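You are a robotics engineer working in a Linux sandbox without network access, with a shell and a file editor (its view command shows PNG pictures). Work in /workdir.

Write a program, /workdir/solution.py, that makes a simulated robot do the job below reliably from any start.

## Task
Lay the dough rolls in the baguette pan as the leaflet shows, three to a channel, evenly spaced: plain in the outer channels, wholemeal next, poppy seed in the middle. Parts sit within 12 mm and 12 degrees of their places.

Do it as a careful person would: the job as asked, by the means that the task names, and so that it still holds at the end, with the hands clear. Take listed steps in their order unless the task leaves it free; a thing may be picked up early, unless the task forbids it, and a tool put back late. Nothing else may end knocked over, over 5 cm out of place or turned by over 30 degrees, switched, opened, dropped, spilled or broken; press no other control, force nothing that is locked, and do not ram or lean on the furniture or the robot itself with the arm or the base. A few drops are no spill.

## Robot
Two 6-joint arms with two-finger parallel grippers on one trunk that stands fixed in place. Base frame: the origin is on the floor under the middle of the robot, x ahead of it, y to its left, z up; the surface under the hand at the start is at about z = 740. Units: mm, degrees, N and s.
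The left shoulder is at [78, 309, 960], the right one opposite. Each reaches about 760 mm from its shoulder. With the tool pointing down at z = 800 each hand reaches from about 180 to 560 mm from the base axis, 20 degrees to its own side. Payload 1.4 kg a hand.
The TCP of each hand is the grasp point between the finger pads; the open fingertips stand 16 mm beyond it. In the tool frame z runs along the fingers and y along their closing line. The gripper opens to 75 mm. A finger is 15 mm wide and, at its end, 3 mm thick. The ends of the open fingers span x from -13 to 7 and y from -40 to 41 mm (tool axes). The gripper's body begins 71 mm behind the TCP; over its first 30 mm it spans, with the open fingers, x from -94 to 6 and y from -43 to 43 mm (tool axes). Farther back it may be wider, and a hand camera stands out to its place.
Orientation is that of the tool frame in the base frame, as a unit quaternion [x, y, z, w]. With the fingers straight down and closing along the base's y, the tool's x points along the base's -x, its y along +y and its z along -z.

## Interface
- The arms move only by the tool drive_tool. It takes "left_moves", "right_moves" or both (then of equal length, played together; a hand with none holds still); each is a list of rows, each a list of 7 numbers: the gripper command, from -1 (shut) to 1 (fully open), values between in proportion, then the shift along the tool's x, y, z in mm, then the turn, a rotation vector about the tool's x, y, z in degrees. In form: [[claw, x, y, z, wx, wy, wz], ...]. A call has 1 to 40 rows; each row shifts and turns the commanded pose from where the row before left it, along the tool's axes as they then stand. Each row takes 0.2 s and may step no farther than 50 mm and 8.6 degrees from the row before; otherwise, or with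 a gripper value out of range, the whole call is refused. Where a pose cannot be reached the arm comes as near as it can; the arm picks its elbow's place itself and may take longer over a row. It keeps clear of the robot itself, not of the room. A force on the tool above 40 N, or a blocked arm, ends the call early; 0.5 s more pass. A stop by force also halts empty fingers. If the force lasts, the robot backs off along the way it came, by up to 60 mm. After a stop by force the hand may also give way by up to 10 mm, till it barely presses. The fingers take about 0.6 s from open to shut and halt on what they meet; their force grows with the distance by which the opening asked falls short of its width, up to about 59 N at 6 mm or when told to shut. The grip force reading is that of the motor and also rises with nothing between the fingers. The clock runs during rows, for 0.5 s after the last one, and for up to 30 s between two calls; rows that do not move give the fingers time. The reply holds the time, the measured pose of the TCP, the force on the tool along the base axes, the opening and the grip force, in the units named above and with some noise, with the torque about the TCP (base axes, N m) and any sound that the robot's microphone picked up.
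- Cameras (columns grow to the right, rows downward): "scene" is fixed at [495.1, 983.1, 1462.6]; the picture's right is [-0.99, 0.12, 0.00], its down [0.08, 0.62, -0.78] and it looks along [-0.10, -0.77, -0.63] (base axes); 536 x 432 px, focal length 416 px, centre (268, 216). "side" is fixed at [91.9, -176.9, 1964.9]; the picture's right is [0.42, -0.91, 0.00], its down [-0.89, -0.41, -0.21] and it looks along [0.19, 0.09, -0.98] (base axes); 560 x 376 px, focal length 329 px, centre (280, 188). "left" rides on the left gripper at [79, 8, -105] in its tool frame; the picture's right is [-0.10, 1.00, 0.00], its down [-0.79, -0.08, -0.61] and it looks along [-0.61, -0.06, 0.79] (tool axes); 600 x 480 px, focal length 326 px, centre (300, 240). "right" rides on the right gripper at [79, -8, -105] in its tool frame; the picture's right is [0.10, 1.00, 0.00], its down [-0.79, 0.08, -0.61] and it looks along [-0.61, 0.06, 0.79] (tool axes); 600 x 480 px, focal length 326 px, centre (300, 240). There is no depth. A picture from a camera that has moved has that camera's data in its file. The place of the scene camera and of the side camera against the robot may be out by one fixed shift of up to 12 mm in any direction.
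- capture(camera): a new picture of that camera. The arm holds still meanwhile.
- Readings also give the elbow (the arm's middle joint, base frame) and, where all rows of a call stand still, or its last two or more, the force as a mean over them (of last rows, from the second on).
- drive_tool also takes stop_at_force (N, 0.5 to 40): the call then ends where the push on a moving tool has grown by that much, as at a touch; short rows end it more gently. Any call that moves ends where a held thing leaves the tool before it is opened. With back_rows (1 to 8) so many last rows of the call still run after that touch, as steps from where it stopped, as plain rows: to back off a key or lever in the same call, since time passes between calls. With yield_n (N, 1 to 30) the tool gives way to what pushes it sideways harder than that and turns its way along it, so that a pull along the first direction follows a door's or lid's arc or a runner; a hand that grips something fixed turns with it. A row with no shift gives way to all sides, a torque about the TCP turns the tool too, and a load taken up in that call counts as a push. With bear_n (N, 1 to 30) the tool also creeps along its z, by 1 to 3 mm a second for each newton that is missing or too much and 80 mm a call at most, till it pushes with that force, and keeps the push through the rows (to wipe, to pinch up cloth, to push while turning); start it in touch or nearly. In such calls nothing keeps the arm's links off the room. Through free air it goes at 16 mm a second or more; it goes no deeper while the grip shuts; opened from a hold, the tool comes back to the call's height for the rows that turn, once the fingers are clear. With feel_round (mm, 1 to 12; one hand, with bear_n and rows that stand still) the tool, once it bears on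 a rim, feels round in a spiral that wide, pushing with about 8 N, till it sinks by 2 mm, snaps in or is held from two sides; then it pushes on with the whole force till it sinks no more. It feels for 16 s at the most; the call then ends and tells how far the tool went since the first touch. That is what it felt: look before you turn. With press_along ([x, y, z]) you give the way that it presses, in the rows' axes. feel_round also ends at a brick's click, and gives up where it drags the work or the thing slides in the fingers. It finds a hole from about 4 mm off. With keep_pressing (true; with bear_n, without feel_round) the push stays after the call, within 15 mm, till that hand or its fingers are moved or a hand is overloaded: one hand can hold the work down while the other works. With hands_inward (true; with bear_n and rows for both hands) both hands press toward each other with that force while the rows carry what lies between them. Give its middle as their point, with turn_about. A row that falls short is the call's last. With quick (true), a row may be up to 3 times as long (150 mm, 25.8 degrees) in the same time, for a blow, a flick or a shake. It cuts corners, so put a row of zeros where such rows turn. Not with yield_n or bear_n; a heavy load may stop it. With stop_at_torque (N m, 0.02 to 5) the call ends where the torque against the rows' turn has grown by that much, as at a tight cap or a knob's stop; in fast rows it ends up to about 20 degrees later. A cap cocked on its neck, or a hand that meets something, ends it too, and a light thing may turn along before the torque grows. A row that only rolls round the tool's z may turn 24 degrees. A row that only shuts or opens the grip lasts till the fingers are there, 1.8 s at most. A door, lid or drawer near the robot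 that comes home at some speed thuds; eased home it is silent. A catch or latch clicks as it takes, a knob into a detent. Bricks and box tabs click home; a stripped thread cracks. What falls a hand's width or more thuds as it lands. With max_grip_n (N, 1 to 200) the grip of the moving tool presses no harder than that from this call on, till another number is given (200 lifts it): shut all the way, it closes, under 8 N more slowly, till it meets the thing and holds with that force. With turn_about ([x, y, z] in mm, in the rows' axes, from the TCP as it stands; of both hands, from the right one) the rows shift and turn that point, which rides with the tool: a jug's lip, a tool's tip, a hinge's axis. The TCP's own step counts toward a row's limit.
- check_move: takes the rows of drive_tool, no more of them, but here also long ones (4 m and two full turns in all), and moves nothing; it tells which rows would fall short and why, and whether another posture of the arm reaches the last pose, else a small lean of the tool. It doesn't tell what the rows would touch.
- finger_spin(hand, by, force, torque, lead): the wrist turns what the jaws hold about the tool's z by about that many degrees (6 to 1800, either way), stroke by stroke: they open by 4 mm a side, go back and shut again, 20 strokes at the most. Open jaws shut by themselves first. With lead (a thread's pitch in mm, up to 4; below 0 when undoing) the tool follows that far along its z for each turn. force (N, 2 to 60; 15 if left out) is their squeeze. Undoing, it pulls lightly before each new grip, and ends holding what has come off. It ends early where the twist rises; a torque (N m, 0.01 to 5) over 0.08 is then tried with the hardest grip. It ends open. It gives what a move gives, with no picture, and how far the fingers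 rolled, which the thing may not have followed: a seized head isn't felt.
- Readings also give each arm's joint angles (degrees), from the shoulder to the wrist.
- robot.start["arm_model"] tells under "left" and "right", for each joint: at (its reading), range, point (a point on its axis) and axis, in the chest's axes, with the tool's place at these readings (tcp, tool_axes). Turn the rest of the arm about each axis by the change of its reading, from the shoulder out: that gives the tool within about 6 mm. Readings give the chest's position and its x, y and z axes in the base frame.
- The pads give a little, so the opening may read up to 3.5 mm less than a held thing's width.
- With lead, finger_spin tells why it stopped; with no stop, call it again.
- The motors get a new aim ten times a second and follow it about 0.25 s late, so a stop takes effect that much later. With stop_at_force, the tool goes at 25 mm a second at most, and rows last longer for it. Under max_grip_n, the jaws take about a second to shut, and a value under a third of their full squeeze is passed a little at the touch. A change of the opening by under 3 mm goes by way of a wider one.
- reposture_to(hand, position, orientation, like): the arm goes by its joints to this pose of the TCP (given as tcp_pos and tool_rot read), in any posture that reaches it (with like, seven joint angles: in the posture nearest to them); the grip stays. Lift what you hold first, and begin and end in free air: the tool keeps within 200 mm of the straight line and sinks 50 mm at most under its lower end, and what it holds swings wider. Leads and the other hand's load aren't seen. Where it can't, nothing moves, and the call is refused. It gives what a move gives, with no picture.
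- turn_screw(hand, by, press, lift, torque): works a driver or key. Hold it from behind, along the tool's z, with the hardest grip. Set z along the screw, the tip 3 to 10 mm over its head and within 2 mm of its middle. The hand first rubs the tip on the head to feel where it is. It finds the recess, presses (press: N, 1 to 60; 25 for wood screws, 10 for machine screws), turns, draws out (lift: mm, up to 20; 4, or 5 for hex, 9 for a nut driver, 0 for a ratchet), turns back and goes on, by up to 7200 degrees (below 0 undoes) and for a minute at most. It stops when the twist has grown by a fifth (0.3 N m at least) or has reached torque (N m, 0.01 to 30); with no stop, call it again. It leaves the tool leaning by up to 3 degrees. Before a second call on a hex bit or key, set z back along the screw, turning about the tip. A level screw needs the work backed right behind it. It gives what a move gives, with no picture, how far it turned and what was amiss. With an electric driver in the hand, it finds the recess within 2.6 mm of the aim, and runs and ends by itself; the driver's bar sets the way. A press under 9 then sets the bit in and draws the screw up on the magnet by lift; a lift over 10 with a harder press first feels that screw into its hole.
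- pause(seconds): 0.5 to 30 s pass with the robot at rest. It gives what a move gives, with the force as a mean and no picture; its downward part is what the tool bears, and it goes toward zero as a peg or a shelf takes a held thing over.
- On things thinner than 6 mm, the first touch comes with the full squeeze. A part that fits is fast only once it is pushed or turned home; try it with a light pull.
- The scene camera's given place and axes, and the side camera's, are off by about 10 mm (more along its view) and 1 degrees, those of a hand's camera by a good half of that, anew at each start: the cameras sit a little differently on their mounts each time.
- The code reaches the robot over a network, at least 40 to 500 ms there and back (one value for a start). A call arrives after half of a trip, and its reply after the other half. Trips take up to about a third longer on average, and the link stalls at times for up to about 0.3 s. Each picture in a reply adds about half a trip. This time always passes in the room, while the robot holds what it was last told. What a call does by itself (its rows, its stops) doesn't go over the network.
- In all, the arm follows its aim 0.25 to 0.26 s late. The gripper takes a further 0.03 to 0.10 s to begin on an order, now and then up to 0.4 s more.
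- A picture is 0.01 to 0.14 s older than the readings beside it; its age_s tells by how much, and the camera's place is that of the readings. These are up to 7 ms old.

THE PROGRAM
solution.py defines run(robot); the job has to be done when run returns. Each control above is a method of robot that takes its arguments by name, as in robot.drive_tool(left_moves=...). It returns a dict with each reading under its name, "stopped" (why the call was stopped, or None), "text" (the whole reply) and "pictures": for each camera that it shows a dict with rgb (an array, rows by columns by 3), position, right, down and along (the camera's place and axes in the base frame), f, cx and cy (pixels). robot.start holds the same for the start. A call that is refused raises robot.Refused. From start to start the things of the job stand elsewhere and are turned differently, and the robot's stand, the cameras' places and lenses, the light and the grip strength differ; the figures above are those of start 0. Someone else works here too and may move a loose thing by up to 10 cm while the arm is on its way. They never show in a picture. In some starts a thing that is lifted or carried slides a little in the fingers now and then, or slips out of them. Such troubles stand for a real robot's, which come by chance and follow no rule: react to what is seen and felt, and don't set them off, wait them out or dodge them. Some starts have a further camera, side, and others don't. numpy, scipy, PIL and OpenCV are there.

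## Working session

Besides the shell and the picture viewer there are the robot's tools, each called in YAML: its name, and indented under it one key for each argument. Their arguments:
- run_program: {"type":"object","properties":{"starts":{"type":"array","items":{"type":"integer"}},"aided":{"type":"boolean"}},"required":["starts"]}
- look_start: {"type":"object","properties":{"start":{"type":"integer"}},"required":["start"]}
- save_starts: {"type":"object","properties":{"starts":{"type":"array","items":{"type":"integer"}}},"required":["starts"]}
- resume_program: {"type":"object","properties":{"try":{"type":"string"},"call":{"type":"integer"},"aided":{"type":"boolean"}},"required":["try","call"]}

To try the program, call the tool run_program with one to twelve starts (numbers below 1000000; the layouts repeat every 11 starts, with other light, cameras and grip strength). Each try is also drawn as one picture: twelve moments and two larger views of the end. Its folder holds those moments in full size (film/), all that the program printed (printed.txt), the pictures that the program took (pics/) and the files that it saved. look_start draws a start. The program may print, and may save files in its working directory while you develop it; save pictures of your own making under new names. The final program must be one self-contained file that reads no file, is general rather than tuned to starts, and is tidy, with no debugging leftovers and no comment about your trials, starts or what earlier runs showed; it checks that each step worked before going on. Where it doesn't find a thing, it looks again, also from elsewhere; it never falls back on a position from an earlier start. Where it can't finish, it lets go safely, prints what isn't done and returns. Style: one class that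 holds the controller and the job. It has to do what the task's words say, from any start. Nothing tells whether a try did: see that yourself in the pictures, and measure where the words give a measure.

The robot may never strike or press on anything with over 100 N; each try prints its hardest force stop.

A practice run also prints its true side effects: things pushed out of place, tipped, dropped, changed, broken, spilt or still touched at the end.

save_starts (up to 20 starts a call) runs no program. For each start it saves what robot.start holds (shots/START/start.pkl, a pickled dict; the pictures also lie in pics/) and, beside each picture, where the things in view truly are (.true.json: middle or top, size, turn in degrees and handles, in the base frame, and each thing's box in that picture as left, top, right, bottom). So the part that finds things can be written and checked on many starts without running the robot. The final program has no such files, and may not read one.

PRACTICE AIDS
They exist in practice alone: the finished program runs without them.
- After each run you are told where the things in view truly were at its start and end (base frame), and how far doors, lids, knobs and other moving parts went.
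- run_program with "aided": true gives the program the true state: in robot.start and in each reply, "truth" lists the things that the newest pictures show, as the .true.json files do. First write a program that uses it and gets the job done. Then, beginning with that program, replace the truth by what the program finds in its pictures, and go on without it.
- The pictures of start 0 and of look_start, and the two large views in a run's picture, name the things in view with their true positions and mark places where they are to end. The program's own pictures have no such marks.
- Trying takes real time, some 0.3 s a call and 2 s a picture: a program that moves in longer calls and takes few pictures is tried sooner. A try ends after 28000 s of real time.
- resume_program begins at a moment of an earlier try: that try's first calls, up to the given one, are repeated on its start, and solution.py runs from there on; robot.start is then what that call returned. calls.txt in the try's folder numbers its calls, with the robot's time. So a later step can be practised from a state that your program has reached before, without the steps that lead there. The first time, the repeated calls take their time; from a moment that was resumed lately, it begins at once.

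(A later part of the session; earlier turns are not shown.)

```bash
cd /workdir && cat src/c4.py src/c5.py
```

```text
    # ---- Looking.

    def snap(self, hand):
        return self.view_from(hand, self.robot.capture(camera=hand)["pictures"][hand])

    def survey(self):
        """Looks over the table with both hands and maps it; once more, from farther round, if that fails."""
        for turn in (0, -18, 18):
            views = []
            for hand in SIDES:
                for swing, *rest, gap in STATIONS:
                    self.arms[hand].gap = gap
                    self.travel(hand, inverse(hand, station(hand, swing + turn, *rest)))
                    views.append(self.snap(hand))
            if self.map_table(views):
                self.unseen = np.where(np.abs(SPOTS[:, Y]) > PAN_HALF[Y] - 40, 1.0, 0.2)
                for view in views:
                    self.tick_off(view)
                return True
        return False

    def look(self, hand, search=False):
        """Takes a picture and brings everything in line with it; rolls that have moved are looked for anew."""
        view, known = self.snap(hand), len(self.rolls)
        self.drift(hand, view.joints)
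        view.sights = self.measure(view)
        self.drop_doubles()
        if search or len(self.rolls) < known or not self.all_known():
            self.discover(view)
            self.tick_off(view)
        self.judge_tilts(view)
        return view

    def spots(self):
        return carry(self.pose_of(self.pan), SPOTS)

    def sight_quality(self, view, eyes, points, radius, steep=(0.4, 0.85)):
        """How good a sight, from 0 to 1, a camera like this view's has from these poses of a ball round each point."""
        seen = carry(np.linalg.inv(eyes), points)
        ranges, above = np.linalg.norm(seen, axis=-1), eyes[..., None, Z, 3] - points[:, Z]
        clear = (sample(view.free, project(view, seen)) * ranges / view.focal > radius) & (seen[..., Z] > 60)
        clear &= ~behind_leaflet(self.leaflet, points, eyes[..., :3, 3])
        return clear * ramp(ranges, 500, 300) * ramp(above / ranges, *steep)

    def tick_off(self, view):
        self.unseen *= 1 - 0.85 * self.sight_quality(view, view.eye, self.spots(), 70)

    def look_from_best(self, merit_of, hands=SIDES, search=False):
        """Looks from the posture whose camera pose has the highest merit; False if none has any."""
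        heights, options = self.obstacles(self.lying(), 15), []
        for hand in hands:
            arm, now = self.arms[hand], read_joints(hand, self.reply)
            joints = postures(self.rng)
            merits = merit_of(arm.open_view, self.tool(hand, joints) @ arm.mount)
            merits = merits / (1 + 0.1 * np.abs(joints - now).max(1))
            order = np.argsort(-merits)[:300]
            order = order[self.room(hand, joints[order], gripper_points(75), heights) > 22]
            options += [(merits[i], hand, joints[i]) for i in order[:1] if merits[i] > 0]
        if options:
            _, hand, joints = max(options, key=lambda option: option[0])
            self.arms[hand].gap = 75.0
            self.travel(hand, joints)
            self.look(hand, search)
        return bool(options)

    def all_known(self):
        return all(sum(roll.kind == kind for roll in self.rolls) >= len(PLACES_ALONG) * RECIPE.count(kind)
                   for kind in KINDS)

    def seek_rolls(self):
        """Looks where a roll is likeliest to have been overlooked."""
        weights = np.sqrt(self.unseen)
        drawn = self.rng.choice(len(SPOTS), 220, p=weights / weights.sum())
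        points, weights = self.spots()[drawn], weights[drawn]
        self.look_from_best(lambda view, eyes: self.sight_quality(view, eyes, points, 70) @ weights, search=True)

    def study(self, roll):
        """Looks closely at a roll: from above if it is in doubt, else from where its likely tilts differ most."""
        pose, telling = self.level_pose(roll), telling_sides(roll.belief)
        spine = carry(pose, grid(span(72, 5), [0], [0]))

        def merit_of(view, eyes):
            x, y, z = carry(np.linalg.inv(pose), eyes[:, :3, 3]).T
            nearness = 1 / np.maximum(x ** 2 + y ** 2 + z ** 2, 170 ** 2)
            if roll.doubted:
                return self.sight_quality(view, eyes, spine, 22).min(-1) * z * nearness
            seen = self.sight_quality(view, eyes, spine, 22, steep=(0.25, 0.3)).min(-1) > 0.5
            return seen * np.interp(np.arctan2(-y, z), TILTS, telling) * np.hypot(y, z) * nearness

        roll.looks += 1
        self.look_from_best(merit_of, [self.nearer_hand(pose)])

    def nearer_hand(self, *poses):
        return "left" if sum(pose[Y, 3] for pose in poses) > 0 else "right"

    # ---- Planning.

    def places(self):
        """The places in the pan, in the leaflet's order: channel by channel, from the far side."""
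        pan = self.pose_of(self.pan)
        return [SimpleNamespace(number=number, channel=channel, along=along, kind=RECIPE[channel],
                                pose=pan @ shift((2 - channel) * CHANNEL, along, PAN_FLOOR + ROLL_FLAT) @ spin(Z, np.pi / 2))
                for number, (channel, along) in enumerate(product(range(len(RECIPE)), PLACES_ALONG))]

    def sits_in(self, roll, place, lenient):
        along, across, up, yaw, pitch, _ = values_of(np.linalg.inv(place.pose) @ self.level_pose(roll))
        slack = 1.4 if lenient or roll.tries >= 3 else 1.05
        return (roll.kind == place.kind and np.linalg.norm([along, across, up]) < 8 * slack
                and np.hypot(wrapped(yaw, np.pi), pitch) < 8 * slack * DEG
                and chance_near(roll.belief, 0, 12.5 * DEG) > 0.5)

    def still_to_do(self, lenient=False):
        """The rolls that are not in a place, and the places without their roll."""
        rolls, places = self.lying(), []
        for place in self.places():
            there = [roll for roll in rolls if self.sits_in(roll, place, lenient)][:1]
            rolls = without(rolls, there)
            places += [] if there else [place]
        return rolls, places

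    def grips_on(self, hand, roll, heights, depth):
        """The ways to take hold of a roll that the arm can reach: tool poses in the roll's level frame, with costs."""
        along, pitch, lean, flip = grid(np.r_[span(48, 9), -55, 55, -61, 61], span(64, 17) * DEG, span(60, 31) * DEG,
                                        [0, np.pi]).T
        level, gaps = self.level_pose(roll), 2 * ROLL_WIDE * girth(along)
        poses = shift(along) @ spin(X, lean) @ pointing_down(flip, 0, pitch) @ shift(z=depth - FINGERTIP)
        lack = np.maximum(-room_above(heights, level @ poses, fingertips(gaps - PAD_GIVE)), 0)
        shallower = lack / np.maximum(-(level @ poses)[:, Z, Z], 0.1)
        poses = poses @ shift(z=-shallower)
        joints = self.joints_for(hand, level @ poses)
        costs = (slant_cost(level @ poses) + strain_cost(joints) + (along / 24) ** 2 + (shallower / 2.5) ** 2
                 + self.rng.uniform(0, 1.5 * roll.tries + 0.01, len(along)))
        keep = np.isfinite(costs) & (depth - shallower > SHALLOW - 0.6)
        return SimpleNamespace(poses=poses[keep], costs=costs[keep], gaps=gaps[keep], depths=depth - shallower[keep])

    def way_in(self, hand, poses, gaps, heights, slides=0.0):
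        """The cost of coming down along the fingers to so far above each pose; infinite where there is no room."""
        way, points = poses[:, None] @ shift(z=[0, -12, -30, -HOVER]), gripper_points(np.reshape(gaps, (-1, 1)))
        way[..., Z, 3] = np.maximum(way[..., Z, 3], (poses[:, Z, 3] + slides)[:, None])
        joints = self.joints_for(hand, way)
        reachable, joints = joint_margin(joints).min(1) > DEG, np.nan_to_num(joints)
        clear = reachable & (self.room(hand, joints, points, heights).min(1) > -0.5)
        costs = 8 * ramp(guard_room(hand, joints, points).min(1), 10, 0) ** 2 + stretch_cost(joints).mean(1)
        return np.where(clear, costs, np.inf)

    def best_release(self, hand, holds, gap, targets, costs, heights):
        """The cheapest way to let go of a roll, held in one of these ways, at one of these targets."""
        hold, target = np.nonzero(np.isfinite(costs))
        poses = targets[target] @ holds[hold]
        costs = costs[hold, target] + slant_cost(poses)
        order = np.argsort(costs)[:6000]
        costs[order] += strain_cost(self.joints_for(hand, poses[order]))
        order = order[np.argsort(costs[order])]
        best, tips = None, fingertips(gap)
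        for chunk in np.array_split(order, np.arange(50, 900, 50))[:-1]:
            chunk = chunk[costs[chunk] < (best.cost if best else np.inf)]
            if not len(chunk):
                break
            drops = np.maximum(-room_above(heights, poses[chunk], tips), 0)
            ways = self.way_in(hand, shift(z=drops + 1 + OPENING / 2) @ poses[chunk], gap + OPENING, heights)
            # Let go above the ground by leaning fingers, a roll runs down the lower one.
            leaning = ramp(np.abs(poses[chunk, Z, Y]), 0.3, 0.6)
            totals = np.where(drops < 11, costs[chunk] + ways + (drops / 4) ** 2 + drops * (0.25 + 6 * leaning), np.inf)
            i = totals.argmin()
            if totals[i] < (best.cost if best else np.inf):
                best = SimpleNamespace(cost=totals[i], hold=hold[chunk[i]], target=target[chunk[i]],
                                       pose=shift(z=drops[i]) @ poses[chunk[i]])
        return best

    def targets_for(self, hand, roll, place, holds):
        """Poses for a roll in a place, or on this hand's board if there is none, and their costs for each hold."""
        if place:
            flip, tilt = grid([0, np.pi], span(6, 9) * DEG).T
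            targets = place.pose @ spin(Z, flip) @ spin(X, tilt)
            poses = targets @ holds[:, None]
            # The lower of two leaning fingers keeps the roll up on one flank, from where it will roll back a little.
            lean, facing = poses[..., X, Z] / DEG, -poses[..., Y, X] * (np.sign(place.along) or SIDES[hand])
            return targets, ((targets[:, X, Z] / DEG - 0.3 * lean) / 1.5) ** 2 + (lean / 4.5) ** 2 + 2 * (facing < 0)
        board = self.pose_of(self.boards[hand])
        x, yaw = grid(span(BOARD_HALF[X] - 45, 27), np.arange(12) * np.pi / 6).T
        spots = board @ shift(x, 0, BOARD_TOP + ROLL_FLAT + 1) @ spin(Z, yaw)
        free = np.min([roll_gap(spots, self.pose_of(other)) for other in self.lying(but=roll)] + [x * 0 + 70], axis=0)
        fits = (free > 16) & (np.abs(x) + ROLL_HALF * np.abs(np.cos(yaw)) < BOARD_HALF[X] - 30)
        costs = np.where(fits, ((70 - free) / 20) ** 2 + ((spots[:, X, 3] - HANDY_X) / 70) ** 2 + np.sin(yaw) ** 2, np.inf)
        tilts = TILTS[::2]
        turns = tilts - TILTS[roll.belief.argmax()]
        costs = costs[:, None] + righting_cost(roll.belief, turns) + facing_cost(roll.belief, turns, spots)
        best = np.argsort(costs, axis=0)[:12]
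        targets = (spots[best] @ spin(X, tilts)).reshape(-1, 4, 4)
        return targets, np.tile(np.take_along_axis(costs, best, 0).ravel(), (len(holds), 1))

    def plan(self, roll, place=None, tow=None):
        """The cheapest way to take a roll to a place, to tow it by a given shift, or else to take it to the board."""
        hand = self.nearer_hand(self.pose_of(roll), *([place.pose] if place else []))
        heights, level, tilt = self.obstacles(self.lying(but=roll)), self.level_pose(roll), self.mean[roll.block, TILT]
        grips = self.grips_on(hand, roll, heights, min(SHALLOW + 1.5 * roll.slips, DEEP) if place else DEEP)
        holds, ground = spin(X, -tilt) @ grips.poses, self.obstacles([])
        if place:
            fitting = (np.abs(grips.poses[:, X, 3]) < 45) & (np.abs(holds[:, Z, Y]) < 0.62)
            outlook = np.where(fitting, slant_cost(holds) + (holds[:, Z, Y] / DEG / 7) ** 2, np.inf)
        elif tow is None:
            turns = span(96, 25) * DEG
            outlook = slant_cost(spin(X, turns)[:, None] @ grips.poses) + righting_cost(roll.belief, turns)[:, None]
            outlook = np.where(np.abs(grips.poses[:, X, 3]) < 50, outlook.min(0), np.inf)
        else:
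            outlook = np.zeros(len(holds))
        order, best = np.argsort(grips.costs + outlook)[:1500], None
        for chunk in np.array_split(order, np.arange(40, len(order), 40)):
            chunk = chunk[grips.costs[chunk] + outlook[chunk] < (best.cost - 1 if best else np.inf)]
            if not len(chunk):
                break
            for spare, extra in ((19, 0), (11, 2)):
                gaps, poses = grips.gaps[chunk] + spare, level @ grips.poses[chunk]
                # Open fingers may come to stand on a channel's flanks or, leaning, on the ground; they slide as they shut.
                most = 8 if self.in_pan(roll) else 11 * ramp(np.abs(poses[:, Z, Y]), 0.15, 0.5)
                slides = np.clip(-room_above(ground, poses, fingertips(gaps)), 0, most)
                ways = self.way_in(hand, poses, gaps, heights, slides) + slides / 4
                clear = np.isfinite(ways)
                if not clear.any():
                    continue
                targets, costs = (self.targets_for(hand, roll, place, holds[chunk[clear]]) if tow is None
                                  else ((tow @ self.pose_of(roll))[None], 0))
                costs = costs + (grips.costs[chunk] + ways + extra)[clear, None]
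                release = self.best_release(hand, holds[chunk[clear]], 34, targets, costs, heights)
                if release and (not best or release.cost < best.cost):
                    i = np.flatnonzero(clear)[release.hold]
                    best = SimpleNamespace(hand=hand, roll=roll, place=place, tow=tow, cost=release.cost, gap=gaps[i], release=release.pose,
                                           grip=grips.poses[chunk[i]], depth=grips.depths[chunk[i]], slide=slides[i])
                if clear.all():
                    break
        return best

    def plan_tow(self, roll):
        """A plan to draw a roll nearer, if it lies far out and the way is free."""
        pose = self.pose_of(roll)
        way = (SHOULDER * [1, SIDES[self.nearer_hand(pose)], 1] - pose[:3, 3])[:2]
        tow = shift(*TOW * way / np.linalg.norm(way), BOARD_TOP)
        free = all(roll_gap(tow @ pose, self.pose_of(other)) > 12 for other in self.lying(but=roll))
        return self.plan(roll, tow=tow) if free and np.linalg.norm(way) > HANDY_REACH else None

    def tilt_known(self, roll):
        """Whether a roll's tilt is sure enough; less will do for one that is in hand or has been handled often."""
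        sure = np.interp(roll.tries, [3, 8], [0.92, 0.4]) - 0.12 * bool(without([roll], self.lying()))
        return chance_near(roll.belief, TILTS[roll.belief.argmax()], 9 * DEG) > sure or roll.tries >= RIGHTING_TRIES

    def ready(self, roll):
        """Whether a roll is known to lie near enough to upright to go straight into the pan."""
        return self.tilt_known(roll) and abs(TILTS[roll.belief.argmax()]) < 20 * DEG

    def pairings(self, rolls, places):
        """Which roll goes to which place: each hand on its own side, awkward rolls last, far ones first."""
        costs = np.full((len(rolls), len(places)), 1e6)
        for i, roll in enumerate(rolls):
            start = self.pose_of(roll)
            shoulder = SHOULDER * [1, SIDES[self.nearer_hand(start)], 1]
            haste = start[X, 3] / 500 - 3 * (not self.ready(roll) or start[X, 3] > 690) - roll.tries / 2
            for j, place in enumerate(places):
                stretch = max(np.linalg.norm((place.pose[:3, 3] - shoulder)[:2]) - 500, 0)
                if roll.kind == place.kind:
                    costs[i, j] = (((place.pose - start)[Y, 3] / 100) ** 2 + (stretch / 60) ** 2
                                   + (haste + 40) * place.channel - 50 * (roll_gap(start, place.pose) < -10))
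        pairs = [(rolls[i], places[j]) for i, j in zip(*linear_sum_assignment(costs)) if costs[i, j] < 1e6]
        return sorted(pairs, key=lambda pair: pair[1].number)

    def step_for(self, roll, place):
        """The next step in getting a roll to a place: a plan, a roll to study, or None."""
        for other in self.lying(but=roll):
            if roll_gap(place.pose, self.pose_of(other)) < 0 or lies_on(self.pose_of(other), self.pose_of(roll)):
                return self.plan(other) if other.tries < MOST_TRIES else None
        handy = not self.in_pan(roll) and self.mean[roll.block, X] < HANDY_REACH and self.rest_of(roll)[2]
        if not self.tilt_known(roll) and roll.looks < (MOST_LOOKS if handy else 1):
            return SimpleNamespace(roll=roll, hand=None)
        plans = [self.plan(roll, place)] if self.ready(roll) else [None]
        # A roll that can only be taken at a slant is better laid on the middle of the board first.
        awkward = not roll.tries and abs(self.mean[roll.block, X] - HANDY_X) > 190
        if (not plans[0] or plans[0].cost > (9 if awkward else 22)) and not (self.ready(roll) and roll.restings >= 2):
            plans.append(self.plan(roll) or self.plan_tow(roll))
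            if all(plans):
                plans[1].cost += 25 * bool(roll.tries) - 8 * awkward
        return min(filter(None, plans), key=lambda plan: plan.cost, default=None)

    def next_step(self):
        """The next thing to do for the rolls that are known, or None."""
        for roll in self.rolls:
            if roll.doubted and roll.looks < MOST_LOOKS:
                return SimpleNamespace(roll=roll, hand=None)
        rolls, places = self.still_to_do()
        pairs = self.pairings([roll for roll in rolls if roll.tries < MOST_TRIES], places)
        steps = (self.step_for(*pair) for pair in pairs)
        studies = (SimpleNamespace(roll=roll, hand=None) for roll, _ in pairs if roll.looks < MOST_LOOKS)
        return next(filter(None, steps), None) or next(studies, None)
```

```bash
cd /workdir && cat src/c6.py src/dev.py
```

```text
    # ---- Handling rolls.

    def holds(self, hand):
        return 16 < self.reply[hand + "_finger_gap"] < 42

    def carry_out(self, plan):
        hand = plan.hand
        plan.roll.tries += 1
        plan.roll.restings += not plan.place and self.ready(plan.roll) and not self.in_pan(plan.roll)
        if plan.slide:
            self.loosen(self.boards[hand], spreads([3, 1.5, 0], [0.4, 0, 0]))
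        if not self.grasp(plan):
            return
        if plan.tow is not None:
            self.line(hand, plan.tow @ self.tool(hand), 10)
            self.let_go(hand)
            return
        self.back_off(hand)
        if self.check_hold(hand):
            self.put(hand, plan.place)

    def grasp(self, plan):
        """Takes hold of a roll; False, with the hand open and clear, if that did not work."""
        hand, roll, arm = plan.hand, plan.roll, self.arms[plan.hand]
        arm.gap = plan.gap

        def beside(back):
            return self.level_pose(roll) @ plan.grip @ shift(z=-back)

        if not self.travel(hand, self.joints_for(hand, beside(HOVER))):
            return self.withdraw(hand)
        self.look(hand)
        if without([roll], self.rolls):
            return False
        arrived = self.line(hand, beside(32))
        self.look(hand)
        leeway = max(plan.depth + 3.8, plan.slide / 2)
        if without([roll], self.rolls) or not arrived or not self.ease_to(hand, beside(0), plan.slide, leeway):
            return self.withdraw(hand)
        self.set_gap(hand, 0.0)
        if not self.holds(hand):
            roll.slips += 1
            self.set_gap(hand, plan.gap)
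            return self.withdraw(hand, roll)
        x, _, z, yaw, pitch, tilt = values_of(np.linalg.inv(self.tool(hand)) @ self.pose_of(roll))
        self.set_block(roll.block, [x, 0, z, np.round(yaw / np.pi) * np.pi, pitch, tilt],
                       spreads([2, 0.5, 2], [2, 4, 0.01]))
        arm.held, arm.first_gap, arm.taken_at = roll, self.reply[hand + "_finger_gap"], self.tool(hand)
        return True

    def withdraw(self, hand, touched=None):
        self.back_off(hand)
        if touched:
            self.loosen(touched, spreads([3, 3, 1], [3, 1, 0]))
        self.look(hand)
        return False

    def loosen(self, thing, spread):
        index = np.arange(6) + 6 * thing.block
        self.cov[index, index] += spread ** 2

    def check_hold(self, hand):
        """Measures how the roll lies in the fingers; False if it has slipped out."""
        arm = self.arms[hand]
        roll = arm.held
        if self.holds(hand):
            self.loosen(roll, spreads([5, 0.2, 2], [0.5, 6, 0]))
            self.look(hand)
            self.feel_tilt(hand)
            return True
        arm.held, roll.looks, roll.slips = None, 0, roll.slips + 1
        self.lose(roll, self.tool(hand)[:3, 3], False)
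        self.set_gap(hand, 75.0)
        self.look(hand, search=True)
        return False

    def feel_tilt(self, hand):
        """Doubts the held roll's tilt if the fingers have closed farther than they should on it."""
        arm, gap = self.arms[hand], self.reply[hand + "_finger_gap"]
        roll, hold = arm.held, np.linalg.inv(self.pose_of(arm.held))
        square = abs(hold[X, 3]) < 16 and abs(hold[Z, Y]) < 0.13
        if square and arm.first_gap < UPRIGHT_GAP and self.tilt_known(roll):
            roll.belief = roll.belief - 12 * (np.abs(wrapped(TILTS - TILTS[roll.belief.argmax()], np.pi)) < 9 * DEG)
            roll.belief = np.maximum(roll.belief, roll.belief.max() - 3)
        elif gap < max(arm.first_gap - 0.7, UPRIGHT_GAP * square) and self.tilt_known(roll):
            roll.belief = tilt_prior(TILTS[roll.belief.argmax()], 9 * DEG, 0.02)

    def release_plan(self, hand, place):
        """Where to let go of the held roll: in its place, else on the board, else where it was taken from."""
        arm = self.arms[hand]
        holds = np.linalg.inv(self.pose_of(arm.held))[None]
        for goal in (place, None) if place and self.tilt_known(arm.held) else (None,):
            targets, costs = self.targets_for(hand, arm.held, goal and self.places()[goal.number], holds)
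            release = self.best_release(hand, holds, self.reply[hand + "_finger_gap"], targets, costs, self.obstacles(self.lying()))
            if release:
                release.place = goal
                return release
        return SimpleNamespace(pose=shift(z=4) @ arm.taken_at, place=None)

    def put(self, hand, place):
        """Lays the held roll down, after a last look from just above at how it lies in the fingers."""
        release, seated = self.release_plan(hand, place), False
        for last_chance in (False, False, False, False, True):
            if self.holds(hand) and self.miss(hand, release.pose @ shift(z=-40)) > 45:
                self.travel(hand, self.joints_for(hand, release.pose @ shift(z=-HOVER)))
            arrived = self.holds(hand) and self.line(hand, release.pose @ shift(z=-40))
            if not self.check_hold(hand):
                return
            anew = self.release_plan(hand, release.place)
            steady = arrived and np.abs(step_between(release.pose, anew.pose)).max() < 12
            if steady or last_chance:
                gap = self.reply[hand + "_finger_gap"]
                down = self.ease_to(hand, (anew if steady else release).pose)
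                seated = down and steady and anew.place and self.seat(hand, anew.pose)
                if down or last_chance or self.reply[hand + "_finger_gap"] < gap - 3:
                    break
                self.suspect(release.pose[:3, 3])
                anew = self.release_plan(hand, None)
            release = anew
            self.back_off(hand)
        self.let_go(hand, seated)

    def seat(self, hand, pose):
        """Rocks the held roll sideways under a light push, so that it sinks to the middle of its channel.

        Let go against one flank, it would roll down that and end up tilted."""
        x, y, _ = self.pose_of(self.pan)[:3, :1] * [0, 3.5, -3.5, 2.5, -2.5, 0]
        return self.drive(hand, self.joints_for(hand, shift(x, y, -5) @ pose), 4)

    def let_go(self, hand, seated=False):
        """Opens the fingers a little, draws back and looks at how the roll has come to lie."""
        arm = self.arms[hand]
        roll = arm.held
        if not self.holds(hand):
            self.back_off(hand)
            self.check_hold(hand)
            return
        values = values_of(self.tool(hand) @ self.pose_of(roll))
        gap = self.reply[hand + "_finger_gap"]
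        if seated:
            self.set_gap(hand, gap + 5)
        arm.gap = gap + OPENING
        self.line(hand, shift(z=3) @ self.tool(hand))
        arm.held, roll.looks = None, 0
        roll.belief = settled(roll.belief, values[TILT] - TILTS[roll.belief.argmax()], abs(self.tool(hand)[Z, Y]))
        self.mean[roll.block] = values
        z, pitch, _ = self.rest_of(roll)
        self.set_block(roll.block, [*values[:2], z, values[YAW], pitch, TILTS[roll.belief.argmax()]],
                       spreads([3, 3, 1], [3, 1.5, 0.01]))
        self.back_off(hand)
        self.look(hand)

    # ---- The job.

    def make_room(self):
        """Slides the pan outward a little if its near channel lies too close under the robot for a hand."""
        farthest = self.mean[self.pan.block, X] + MOST_SLIDE
        for _ in range(3):
            way = min(NEAREST_CHANNEL - self.places()[-1].pose[X, 3], farthest - self.mean[self.pan.block, X])
            if way > 5:
                self.slide_pan(self.nearer_hand(self.pose_of(self.pan)), way)

    def slide_pan(self, hand, way):
        """Sets the shut fingers into a channel, pushes the pan along by its flank and measures where it has got to."""
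        def fingers_at(across, height=20):
            return (self.pose_of(self.pan) @ shift(CHANNEL + across, 0, height + FINGERTIP)
                    @ pointing_down(-SIDES[hand] * np.pi / 2))

        self.arms[hand].gap = 0.0
        if not self.travel(hand, self.joints_for(hand, fingers_at(8) @ shift(z=-HOVER))):
            return
        self.look(hand)
        if self.ease_to(hand, fingers_at(8)):
            moved, beyond = 0.0, 15.0
            while moved < way - 3 and beyond < 90 and abs(self.reply[hand + "_force"][X]) < 25:
                beyond += max(way - moved, 8) * 0.8
                if not self.drive(hand, [self.joints_for(hand, fingers_at(23 + beyond, 12))], 4):
                    break
                tip = (np.linalg.inv(self.pose_of(self.pan)) @ self.tool(hand) @ shift(z=FINGERTIP))[:3, 3]
                moved = tip[X] - CHANNEL - FLANK_FOOT - tip[Z]
            self.mean[self.pan.block, X] += np.clip(moved, 0, way + 10)
            self.drive(hand, [self.joints_for(hand, fingers_at(12, 26))], 8)
            self.loosen(self.pan, spreads([7, 3, 0], [1, 0, 0]))
        self.back_off(hand)
        for name, (*posture, gap) in product(SIDES, STATIONS[1:3]):
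            self.arms[name].gap = gap
            self.travel(name, inverse(name, station(name, *posture)))
            self.look(name)

    def inspect(self):
        """Looks at every place in the pan once more."""
        points = np.array([place.pose[:3, 3] for place in self.places()])
        left = np.ones(len(points))
        for _ in range(7):
            if left.max() < 0.5:
                break
            self.look_from_best(lambda view, eyes: self.sight_quality(view, eyes, points, 65) @ left)
            left *= 1 - self.sight_quality(self.last_view, self.last_view.eye, points, 55)

    def fill_pan(self):
        """Looks for missing rolls for a while, does what can be done, and ends after an inspection finds no more."""
        inspected, patience = False, 8
        for _ in range(MOST_STEPS):
            step = None if patience and not self.all_known() else self.next_step()
            if step and step.hand:
                unseen, inspected = self.unseen.sum(), False
                self.carry_out(step)
                patience = 4 * (self.unseen.sum() > unseen)
            elif step:
                self.study(step.roll)
            elif patience and not self.all_known():
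                patience -= 1
                self.seek_rolls()
            elif self.searches < MOST_SEARCHES and not self.all_known():
                for roll in self.lost if self.searches % 8 == 0 else []:
                    self.suspect(roll.last_at)
                self.searches += 1
                self.seek_rolls()
            elif not inspected:
                self.inspect()
                inspected = True
            else:
                break

    def clear_away(self, hand):
        """Lays down a roll that is still in the fingers and takes the hand clear."""
        if self.arms[hand].held:
            self.put(hand, None)
        self.park(hand)

    def run(self):
        troubles = (self.robot.Refused, ArithmeticError, ValueError)
        try:
            if self.survey():
                self.make_room()
                self.fill_pan()
        except troubles as trouble:
            print("Stopped early:", trouble)
        for hand in sorted(SIDES, key=lambda name: not self.arms[name].held):
            with suppress(*troubles):
                self.clear_away(hand)
        places = self.still_to_do(lenient=True)[1] if self.pan else None
        if places is None:
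            print("Not done: the pan was not found.")
        elif places:
            print("Not done: no roll lies right in", ", ".join(
                f"channel {place.channel + 1} at {place.along:.0f} mm" for place in places))
        elif any(roll.tries >= RIGHTING_TRIES for roll in self.rolls):
            print("All rolls lie in their places, but one of them may not be upright.")
        else:
            print("All rolls lie in their places.")


def run(robot):
    Baker(robot).run()


# ======== development harness
import pickle as _pickle, time as _time, traceback as _tb
np.set_printoptions(precision=1, suppress=True, linewidth=200)
TRACE = []; LIMIT = [260]
class Enough(BaseException): pass
class Logged:
    def __init__(self, robot):
        self._r = robot; self.Refused = robot.Refused; self.start = robot.start; self.log = [('start', {}, robot.start)]
        self.truth = robot.start.get('truth', []); self.pics = 0
    def __getattr__(self, name):
        def call(**kw):
            try: r = getattr(self._r, name)(**kw)
            except self.Refused as e:
                self.log.append((name, kw, {'refused': str(e)})); TRACE.append(f'   REFUSED {name} {e}'); raise
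            self.log.append((name, kw, {**r, 'pictures': {c: {**p, 'rgb': None} for c, p in r.get('pictures', {}).items()}}))
            if self.pics > LIMIT[0]: raise Enough()
            if name == 'capture': self.truth = r.get('truth', []); self.pics += 1
            if r.get('stopped') or 'out of reach' in r['text']:
                TRACE.append(f"   STOP call {len(self.log)-1} {r['stopped']} " + ' '.join(l for l in r['text'].split('\n') if 'reach' in l)[:200])
            elif 'sound' in r['text'] or 'heard' in r['text']:
                TRACE.append('   SOUND ' + ' '.join(l for l in r['text'].split('\n') if 'sound' in l or 'heard' in l)[:100])
            return r
        return call
def _axis(t): return np.array(t['centre'], float) - [0, 0, 1.7 * np.cos(t['tilt'] * DEG)]
def _vs(B, roll):
    arm = [h for h, a in B.arms.items() if a.held is roll]
    pose = (B.tool(arm[0]) if arm else np.eye(4)) @ B.pose_of(roll); m = values_of(pose)
    tilt = '' if roll.belief is None else f' t{m[5]/DEG:.0f}({chance_near(roll.belief, TILTS[roll.belief.argmax()], 9*DEG):.2f})'
    s = f'{roll.kind[:2]}{m[:3].round()} y{m[3]/DEG:.0f} p{m[4]/DEG:.0f}{tilt}'
    T = [t for t in B.robot.truth if 'roll' in t['name']]
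    if T:
        t = min(T, key=lambda t: np.linalg.norm(_axis(t) - m[:3]))
        s += f" |err{m[:3]-_axis(t)} y{wrapped(m[3]-t['yaw']*DEG, np.pi)/DEG:.0f} T{t['tilt']}"
    return s
def _say(B, text): TRACE.append(f"{B.reply['time']:6.1f} c{len(B.robot.log)-1} p{B.robot.pics} {text}")
def _wrap(name, before=None, after=None):
    f = getattr(Baker, name, None)
    if f is None: return
    def g(self, *a, **k):
        if before: before(self, *a, **k)
        t0 = _time.process_time(); r = f(self, *a, **k); self.took = _time.process_time() - t0
        if after: after(self, r, *a, **k)
        return r
    setattr(Baker, name, g)
def _map(B, r, *a):
    if not r: return _say(B, 'map failed')
    p = [t for t in B.robot.start.get('truth', []) if 'pan' in t['name']]
    _say(B, f'map pan {B.mean[B.pan.block,:2]} y{B.mean[B.pan.block,3]/DEG:.1f} true {p[0]["centre"] if p else ""} rolls {len(B.rolls)}')
def _tool(B, hand):
    t = B.tool(hand); return f'{t[:3,3]} lean{np.arcsin(t[Z,Y])/DEG:.0f} pitch{np.arcsin(t[Z,X])/DEG:.0f}'
def _step(B, s, *a):
    if not s: _say(B, f'no step ({B.took:.0f}s); rolls {len(B.rolls)} todo {[p.number for p in B.still_to_do()[1]]}')
    elif not s.hand: _say(B, f'STUDY {_vs(B, s.roll)} ({B.took:.0f}s)')
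    else:
        g = B.level_pose(s.roll) @ s.grip
        _say(B, f"PLAN {s.hand} {_vs(B, s.roll)} -> {s.place.number if s.place else 'board' if s.tow is None else 'tow'} try{s.roll.tries} cost{s.cost:.1f} s{s.grip[X,3]:.0f} lean{np.arcsin(g[Z,Y])/DEG:.0f} pitch{np.arcsin(g[Z,X])/DEG:.0f} depth{s.depth:.1f} gap{s.gap:.0f} slide{s.slide:.0f} elbow{B.joints_for(s.hand, g)[2]/DEG:.0f} ({B.took:.0f}s)")
def _look(B, view, hand, *a, **k):
    S = getattr(view, 'sights', []); near = min(B.rolls, key=lambda r: -1 if r is B.arms[hand].held else 1e9 if any(r is x.held for x in B.arms.values()) else np.linalg.norm(B.mean[r.block,:3] - B.tool(hand)[:3,3]), default=None)
    f = ' '.join(f'{s.thing.kind[:2]}{s.found.mean()*100:.0f}' + ('?' if getattr(s.thing, 'doubted', 0) else '') + ('*' if s.thing is near else '') for s in S)
    _say(B, f"  look {hand[0]} n{len(B.rolls)} [{f}] {_vs(B, near) if near else ''}")
def _forget(B, t):
    if any(t is r for r in B.rolls) and B.pan: _say(B, f'  forget {_vs(B, t)}')
_wrap('map_table', after=_map); _wrap('next_step', after=_step); _wrap('look', after=_look); _wrap('forget', before=_forget)
_wrap('ease_to', after=lambda B, r, hand, pose, *a, **k: _say(B, f"  ease {r} miss{B.tool(hand)[:3,3]-pose[:3,3]} {_tool(B, hand)} F{np.array(B.reply[hand+'_force'])}"))
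_wrap('set_gap', after=lambda B, r, hand, gap: _say(B, f"  gap {gap:.0f} -> {r}"))
_wrap('grasp', after=lambda B, r, plan: _say(B, f"  pick {r} gap {B.reply[plan.hand+'_finger_gap']}"))
_wrap('seek_rolls', before=lambda B: _say(B, 'seek'))
_wrap('slide_pan', after=lambda B, r, *a: _say(B, f'slid {a} pan {B.mean[B.pan.block,:2]} y{B.mean[B.pan.block,3]/DEG:.1f} true {[(t["name"], t["centre"], t["yaw"]) for t in B.robot.truth if "roll" not in t["name"]]}'))
def _modes(b):
    c = chances(b); out = []
    for _ in range(3):
        i = np.argmax([c[np.abs(wrapped(TILTS - t)) < 13 * DEG].sum() + c[j] for j, t in enumerate(TILTS)]); m = np.abs(wrapped(TILTS - TILTS[i])) < 13 * DEG
        if c[m].sum() > 0.02: out.append(f'{TILTS[i]/DEG:.0f}:{c[m].sum():.2f}')
        c = c * ~m
    return ' '.join(out)
def _studied(B, r, roll):
    if without([roll], B.rolls): return
    e = (np.linalg.inv(B.level_pose(roll)) @ B.last_view.eye)[:3, 3]; s = [s for s in B.last_view.sights if s.thing is roll]
    _say(B, f"  studied from {np.arctan2(-e[1], e[2])/DEG:.0f} r{np.linalg.norm(e):.0f} found {s[0].found.mean() if s else 0:.2f} share {s[0].share if s else 0:.2f} -> {_modes(roll.belief)} | {_vs(B, roll).split('|')[-1]}")
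_wrap('study', after=_studied)
def _guard(name):
    f = getattr(Baker, name)
    def g(self, *a):
        try: return f(self, *a)
        except Exception: TRACE.append(_tb.format_exc()); raise
    setattr(Baker, name, g)
for _n in ('survey', 'make_room', 'fill_pan', 'clear_away'): _guard(_n)
def _true_roll(B, p): return min((t for t in B.reply.get('truth', []) if 'roll' in t['name']), key=lambda t: np.linalg.norm(np.array(t['centre']) - p), default=None)
def _state(B, hand, tag):
    t = _true_roll(B, B.tool(hand)[:3, 3])
    if t: _say(B, f"  {tag} T{t['tilt']} at {t['centre']} tool {B.tool(hand)[:3,3]} F{np.array(B.reply[hand+'_force'])}")
_wrap('seat', before=lambda B, hand, pose: _state(B, hand, 'seat0'), after=lambda B, r, hand, pose: _state(B, hand, 'seat1'))
_wrap('drive', after=lambda B, r, hand, goals, *a, **k: _state(B, hand, 'pressed') if a == (4,) else None)
_wrap('back_off', before=lambda B, hand: _state(B, hand, 'back') if not B.arms[hand].held else None)
_wrap('inspect', before=lambda B: _say(B, 'inspect'))
def _table(B):
    out = []; pan = getattr(B.robot, 'true_pan', None)
    for place in B.places():
        R = [r for r in B.rolls if np.linalg.norm((B.pose_of(r) - place.pose)[:2, 3]) < 40]
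        if R: out.append(f"{place.number}:{(B.pose_of(R[0]) - place.pose)[:2, 3]}")
    _say(B, 'estimated offsets ' + ' '.join(out))
def run(robot):
    L = Logged(robot); B = Baker(L); run.B = B
    try: B.run()
    except Enough: print('picture limit')
    except Exception: TRACE.append(_tb.format_exc()); print(_tb.format_exc()[-900:])
    if B.pan: _table(B)
    if type(robot).__name__ != 'Replay':
        _pickle.dump(L.log, open('log.pkl', 'wb')); open('trace.txt', 'w').write('\n'.join(TRACE) + '\n')
```

```bash
cd /workdir && cat runs/033_start3/trace.txt | cut -c1-260 | head -60; cat runs/033_start3/calls.txt | head -60 | cut -c1-200; cat ld.py; cat replay.py | head -60
```

```text
  44.5 c26 p12 map pan [328.7  45.9] y0.0 true [330.0, 45.0, 757.0] rolls 13
  75.1 c29 p13   look l n13 [fi100 wh80* pa100] wh[ 676. -294.  754.] y127 p-1 t0(0.25) |err[0.7 0.5 0.7] y-0 T3
  85.2 c34 p13   ease True miss[ 1.9 -0.2  2.3] [416.7  45.7 778.3] lean0 pitch-0 F[ 5.2 -4.4 -0.6]
  89.5 c35 p13   pressed T31 at [666.0, 326.0, 756.0] tool [444.2  40.5 785.6] F[-11.1   2.4   9.2]
  92.2 c36 p13   pressed T31 at [666.0, 326.0, 756.0] tool [452.3  41.1 786.1] F[-14.3   2.3   9.2]
Traceback (most recent call last):
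  File "solution.py", line 1999, in g
    try: return f(self, *a)
                ~^^^^^^^^^^
  File "solution.py", line 1819, in make_room
    self.slide_pan(self.nearer_hand(self.pose_of(self.pan)), way)
    ~~~~~~~~~~~~~~^^^^^^^^^^^^^^^^^^^^^^^^^^^^^^^^^^^^^^^^^^^^^^^
  File "solution.py", line 1956, in g
    t0 = _time.process_time(); r = f(self, *a, **k); self.took = _time.process_time() - t0
                                   ~^^^^^^^^^^^^^^^
  File "solution.py", line 1835, in slide_pan
    if not self.drive(hand, [self.joints_for(hand, fingers_at(23 + beyond, 12))], 4):
           ~~~~~~~~~~^^^^^^^^^^^^^^^^^^^^^^^^^^^^^^^^^^^^^^^^^^^^^^^^^^^^^^^^^^^^^^^
  File "solution.py", line 1956, in g
    t0 = _time.process_time(); r = f(self, *a, **k); self.took = _time.process_time() - t0
                                   ~^^^^^^^^^^^^^^^
  File "solution.py", line 1261, in drive
    return self.aim_along(hand, path, stride, rest)
           ~~~~~~~~~~~~~~^^^^^^^^^^^^^^^^^^^^^^^^^^
  File "solution.py", line 1266, in aim_along
    return self.send(hand, rows_along(hand, path, claw, stride) + [[claw, 0, 0, 0, 0, 0, 0]] * rest)
                           ~~~~~~~~~~^^^^^^^^^^^^^^^^^^^^^^^^^^
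  File "solution.py", line 120, in rows_along
    steps = np.array([step_between(a, b) for a, b in zip(poses, poses[1:])])
                      ~~~~~~~~~~~~^^^^^^
  File "solution.py", line 58, in step_between
    return np.r_[step[:3, 3], Rotation.from_matrix(step[:3, :3]).as_rotvec(degrees=True)]
                              ~~~~~~~~~~~~~~~~~~~~^^^^^^^^^^^^^^
  File "scipy/spatial/transform/_rotation.pyx", line 1159, in scipy.spatial.transform._rotation.Rotation.from_matrix
numpy.linalg.LinAlgError: SVD did not converge

Traceback (most recent call last):
  File "solution.py", line 1999, in g
    try: return f(self, *a)
                ~^^^^^^^^^^
  File "solution.py", line 1887, in clear_away
    self.park(hand)
    ~~~~~~~~~^^^^^^
  File "solution.py", line 1344, in park
    self.swing_to(hand, goal)
    ~~~~~~~~~~~~~^^^^^^^^^^^^
  File "solution.py", line 1365, in swing_to
    return self.drive(hand, best[1], stride, rest=3)
           ~~~~~~~~~~^^^^^^^^^^^^^^^^^^^^^^^^^^^^^^^
  File "solution.py", line 1956, in g
    t0 = _time.process_time(); r = f(self, *a, **k); self.took = _time.process_time() - t0
                                   ~^^^^^^^^^^^^^^^
  File "solution.py", line 1261, in drive
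    return self.aim_along(hand, path, stride, rest)
           ~~~~~~~~~~~~~~^^^^^^^^^^^^^^^^^^^^^^^^^^
1 2.9 s drive_tool
2 6.0 s drive_tool
3 6.2 s capture
4 9.6 s drive_tool
5 9.8 s capture
6 13.0 s drive_tool
7 13.2 s capture
8 15.4 s drive_tool
9 15.6 s capture
10 17.7 s drive_tool
11 17.9 s capture
12 21.3 s drive_tool
13 21.5 s capture
14 24.5 s drive_tool
15 29.0 s drive_tool
16 29.2 s capture
17 33.0 s drive_tool
18 33.2 s capture
19 36.4 s drive_tool
20 36.6 s capture
21 39.0 s drive_tool
22 39.1 s capture
23 41.1 s drive_tool
24 41.3 s capture
25 44.5 s drive_tool
26 44.7 s capture
27 70.1 s drive_tool
28 75.1 s drive_tool
29 75.3 s capture
30 79.6 s drive_tool
31 80.9 s drive_tool
32 82.6 s drive_tool
33 83.9 s drive_tool
34 85.2 s drive_tool
35 89.5 s drive_tool
36 92.2 s drive_tool
exec(open('off.py').read())
def leads(run):
    L=pickle.load(open(run+'/log.pkl','rb')); aim={h:forward(h,read_joints(h,L[0][2])) for h in SIDES}; last={h:read_joints(h,L[0][2]) for h in SIDES}; out=[]
    for c,(n,k,r) in enumerate(L):
        if 'left_tcp_pos' not in r or n=='start': continue
        for h in SIDES:
            now=read_joints(h,r)
            if n=='reposture_to' and k['hand']==h: aim[h]=shift(*k['position']); aim[h][:3,:3]=Rotation.from_quat(k['orientation']).as_matrix()
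            if n=='drive_tool' and h+'_moves' in k:
                js=[]
                for row in k[h+'_moves']:
                    s=shift(*row[1:4]); s[:3,:3]=Rotation.from_rotvec(row[4:],degrees=True).as_matrix(); 
                    if np.any(row[1:]): js.append(inverse(h,aim[h]))
                    aim[h]=aim[h]@s
                if js and not r['stopped'] and not np.any(k[h+'_moves'][-1][1:]):
                    a=inverse(h,aim[h]); out.append(np.r_[c,SIDES[h],now/DEG,(a-now)/DEG,(now-last[h])/DEG,(a-js[-1])/DEG,r[h+'_tcp_pos'][2],(read_pose(h,r)-forward(h,now))[:3,3]])
            last[h]=now
    return np.array(out)
if __name__=='__main__':
  for run in sorted(sum((glob.glob(f'runs/{a}*') for a in sys.argv[1:]),[])):
    A=leads(run)
    for s in (1,-1):
        B=A[(A[:,1]==s)&(A[:,26]>790)]; line=f'{run[5:]:12} {s:2}'
        for j,rng in ((1,(20,200)),(1,(20,45)),(2,(55,200)),(2,(42,55)),(2,(20,42)),(3,(55,200)),(3,(20,45))):
            C=B[(B[:,4]>rng[0])&(B[:,4]<rng[1])]; m=lambda sg:np.median(C[(C[:,14+j]*sg>1.5)&(C[:,20+j]*sg>0),8+j]) if ((C[:,14+j]*sg>1.5)&(C[:,20+j]*sg>0)).any() else np.nan
            line+=f' |j{j}e{rng[0]}-{rng[1]} {m(-1):4.1f} {m(1):4.1f}'
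        print(line,np.abs(B[:,27:30]).max(0))
import os,pickle,sys
os.environ['OMP_NUM_THREADS']=os.environ['OPENBLAS_NUM_THREADS']='1'
import cv2
def files(run):
    import glob
    L=pickle.load(open(run+'/log.pkl','rb')); F=sorted((f for f in glob.glob(run+'/pics/*.png') if '/000_' not in f),key=lambda f:int(f.split('/')[-1].split('_')[0]))
    return dict(zip([i for i,l in enumerate(L) if l[0]=='capture'],F))
class Done(BaseException): pass
class Replay:
    replay=True
    class Refused(Exception): pass
    def __init__(s,run,upto=None):
        s.L=pickle.load(open(run+'/log.pkl','rb')); s.start=s.L[0][2]; s.i=0; s.files=files(run); s.upto=upto or len(s.L)-1
    def __getattr__(s,name):
        def call(**kw):
            if s.i>=s.upto: raise Done()
            s.i+=1; n,k,r=s.L[s.i]
            if n!=name: print('diverged at',s.i); raise Done()
            if 'refused' in r: raise s.Refused(r['refused'])
            for c,p in r.get('pictures',{}).items(): p['rgb']=cv2.imread(s.files[s.i])[...,::-1].copy()
            return r
        return call
def replay(run,upto=None,code=None):
    """Replays a run up to a call with its own code; returns the namespace."""
    G={}; src=open(code or run+'/solution.py').read()
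    exec(compile(src,'sol','exec'),G); G['Baker'].run=lambda B:(B.survey() and (B.make_room(),B.fill_pan()))
    try: G['run'](Replay(run,upto))
    except Done: pass
    return G
```

```bash
cd /workdir && grep -H "slid (" runs/*/trace.txt | cut -c1-330; for f in $(grep -l "slid (" runs/*/trace.txt); do echo $f; grep -B14 -m1 "slid (" $f | cut -c1-200; done; cat slides.py | head -30
```

```text
runs/019_start3/trace.txt:  79.4 c37 p17 slid ('left', np.float64(36.0)) pan [326.2  45.9] y1.1 true [('five channel baguette pan', [330.0, 45.0, 757.0], -90.0)]
runs/019_start3/trace.txt: 102.9 c49 p22 slid ('right', np.float64(37.5347205945651)) pan [326.1  46.3] y1.2 true [('five channel baguette pan', [330.0, 45.0, 757.0], -90.0)]
runs/019_start3/trace.txt: 124.7 c60 p27 slid ('left', np.float64(37.57234088901271)) pan [325.2  46.7] y1.2 true [('five channel baguette pan', [330.0, 45.0, 757.0], -90.0)]
runs/021_start3/trace.txt: 108.4 c45 p17 slid ('left', np.float64(35.55254722723055)) pan [330.2  46.5] y0.6 true [('five channel baguette pan', [330.0, 45.0, 757.0], -90.0)]
runs/021_start3/trace.txt: 108.4 c45 p17 slid ('right', np.float64(36.74962284978676)) pan [330.2  46.5] y0.6 true [('five channel baguette pan', [330.0, 45.0, 757.0], -90.0)]
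runs/021_start3/trace.txt: 157.4 c63 p22 slid ('left', np.float64(36.74962284978676)) pan [334.5  46.8] y0.7 true [('five channel baguette pan', [335.0, 45.0, 757.0], -90.0)]
runs/023_start3/trace.txt: 110.6 c45 p17 slid ('left', np.float64(26.0)) pan [358.8  45.3] y-0.0 true [('five channel baguette pan', [358.0, 45.0, 757.0], -90.0)]
runs/019_start3/trace.txt
  44.8 c26 p12 map pan [327.7  45.3] y1.0 true [330.0, 45.0, 757.0] rolls 15
  61.8 c28 p13   look l n15 [fi76 po100* wh100 pl100 pl100 pa100 bo85] po[205. 506. 765.] y90 p-0 t-0(0.97) |err[-11.9  -0.1  -0.2] y1 T1
  61.8 c28 p13   ease False miss[-226.4  427.1  276.2] [ 186.2  474.2 1052.2] lean-3 pitch-10 F[ 0.   0.6 -0.2]
  64.9 c30 p14   look l n15 [fi85 wh100 pl100* pl100 po100 pa71 bo100] pl[322. 516. 766.] y93 p-0 t0(0.99) |err[-11.6   1.5   0.2] y1 T1
  68.7 c32 p15   look l n15 [fi84 pa50 bo100] wh[657. 334. 752.] y14 p0 t-0(0.40) |err[-9.2  8.3 -3. ] y-0 T31
  75.6 c35 p16   look r n15 [fi82 pl100* po100 wh97 pl100 pa55 bo83] pl[ 318. -386.  765.] y85 p0 t0(1.00) |err[5.5 1.5 0.2] y1 T1
  79.4 c37 p17   look r n15 [fi90 wh93* pl100 wh90 pl89 pa55 bo92] wh[ 434. -392.  765.] y86 p0 t-0(0.99) |err[ 5.4  4.1 -0. ] y1 T1
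  79.4 c37 p17 slid ('left', np.float64(36.0)) pan [326.2  45.9] y1.1 true [('five channel baguette pan', [330.0, 45.0, 757.0], -90.0)]
runs/021_start3/trace.txt
  44.6 c26 p12 map pan [331.4  46.4] y0.3 true [330.0, 45.0, 757.0] rolls 14
  68.3 c29 p13   look l n14 [fi50 wh31 pa4] wh[666. 331. 752.] y14 p1 t0(0.40) |err[ 0.3  5.3 -2.1] y-0 T31
  77.0 c33 p13   ease True miss[ 0.7 -0.8  0.8] [418.2  46.  776.9] lean0 pitch-0 F[-0.9  0.9 -2.4]
  90.8 c38 p14   look l n14 [fi81 wh100 pl100* pl100 po100 pa43 bo97] pl[332. 517. 766.] y92 p-0 t-0(0.99) |err[-2.2  2.4  0.3] y0 T1
  95.6 c40 p15   look l n14 [fi86 pa50 bo100] wh[665. 331. 752.] y14 p1 t0(0.40) |err[-0.9  5.3 -2.1] y0 T31
 103.6 c43 p16   look r n14 [fi86 pl96* po100 wh97 pl100 pa74 bo85] pl[ 316. -386.  765.] y84 p0 t0(1.00) |err[4.  1.8 0.2] y0 T1
 108.4 c45 p17   look r n14 [fi93 wh93* pl100 wh100 pl100 pa55 bo91] wh[ 433. -393.  765.] y85 p0 t-0(0.99) |err[ 3.8  2.9 -0.1] y0 T1
 108.4 c45 p17 slid ('left', np.float64(35.55254722723055)) pan [330.2  46.5] y0.6 true [('five channel baguette pan', [330.0, 45.0, 757.0], -90.0)]
runs/023_start3/trace.txt
  45.2 c26 p12 map pan [329.9  45.7] y0.1 true [330.0, 45.0, 757.0] rolls 14
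  68.8 c29 p13   look l n14 [fi53 wh21? pa96] wh[669. 327. 754.] y14 p2 t0(0.40) |err[ 3.2  0.7 -0.2] y-0 T31
  74.4 c31 p13   ease True miss[-1.1 -1.4 -0.1] [414.9  44.4 775.9] lean-0 pitch0 F[ 0.4 -0.5  2. ]
  92.8 c38 p14   look l n14 [fi83 wh100 pl100* pl100 po100 pa100 bo97] pl[336. 516. 765.] y92 p-0 t-0(0.99) |err[1.6 1.3 0.2] y-0 T1
  97.6 c40 p15   look l n14 [fi78 pa91 bo100] wh[669. 327. 754.] y14 p2 t0(0.40) |err[ 3.1  0.7 -0.2] y-0 T31
 105.8 c43 p16   look r n14 [fi86 pl96* po100 wh97 pl100 pa82 bo88] pl[ 313. -387.  765.] y84 p0 t-0(1.00) |err[1.2 1.2 0.2] y-0 T1
 110.6 c45 p17   look r n14 [fi90 wh94* pl83 wh100 pl100 pa65 bo92] wh[ 430. -394.  765.] y85 p0 t-0(0.99) |err[ 1.   1.6 -0.1] y0 T1
 110.6 c45 p17 slid ('left', np.float64(26.0)) pan [358.8  45.3] y-0.0 true [('five channel baguette pan', [358.0, 45.0, 757.0], -90.0)]
exec(open('off.py').read())
for run in sorted(sum((glob.glob(f'runs/{a}*') for a in sys.argv[1:]),[])):
    if not os.path.exists(run+'/trace.txt'): continue
    L=pickle.load(open(run+'/log.pkl','rb')); out=[]; n=0
    for h in SIDES:
        seq=[]
        for i,(nm,k,r) in enumerate(L):
            if 'left_tcp_pos' not in r or 'truth' not in r: continue
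            g=r[h+'_finger_gap']; held=r[h+'_gripper_force']>5 and 16<g<37
            if held:
                T=read_pose(h,r); t=min((t for t in r['truth'] if 'roll' in t['name']),key=lambda t:np.linalg.norm(t['centre']-T[:3,3]))
                p=(np.linalg.inv(T)@np.r_[t['centre'],1])[:3]
                if np.linalg.norm(p)<80: seq.append((i,p,g,t['tilt']))
            elif seq:
                n+=1; slip=bool(r.get('stopped') and 'left the tool' in r['stopped'])
                d=np.array([s[1] for s in seq])-seq[0][1]; dg=min(s[2] for s in seq)-seq[0][2]
                if slip or np.abs(d[:,2]).max()>4.5 or dg<-.8: out.append(f"c{seq[0][0]}{'SLIP' if slip else ''} dz{d[:,2].round().astype(int).tolist()} dx{d[np.abs(d[:,0]).argmax(),0]:.0f} dg{dg:.1f}".replace(', ',','))
                seq=[]
    print(run[5:],n,'; '.join(out))
```

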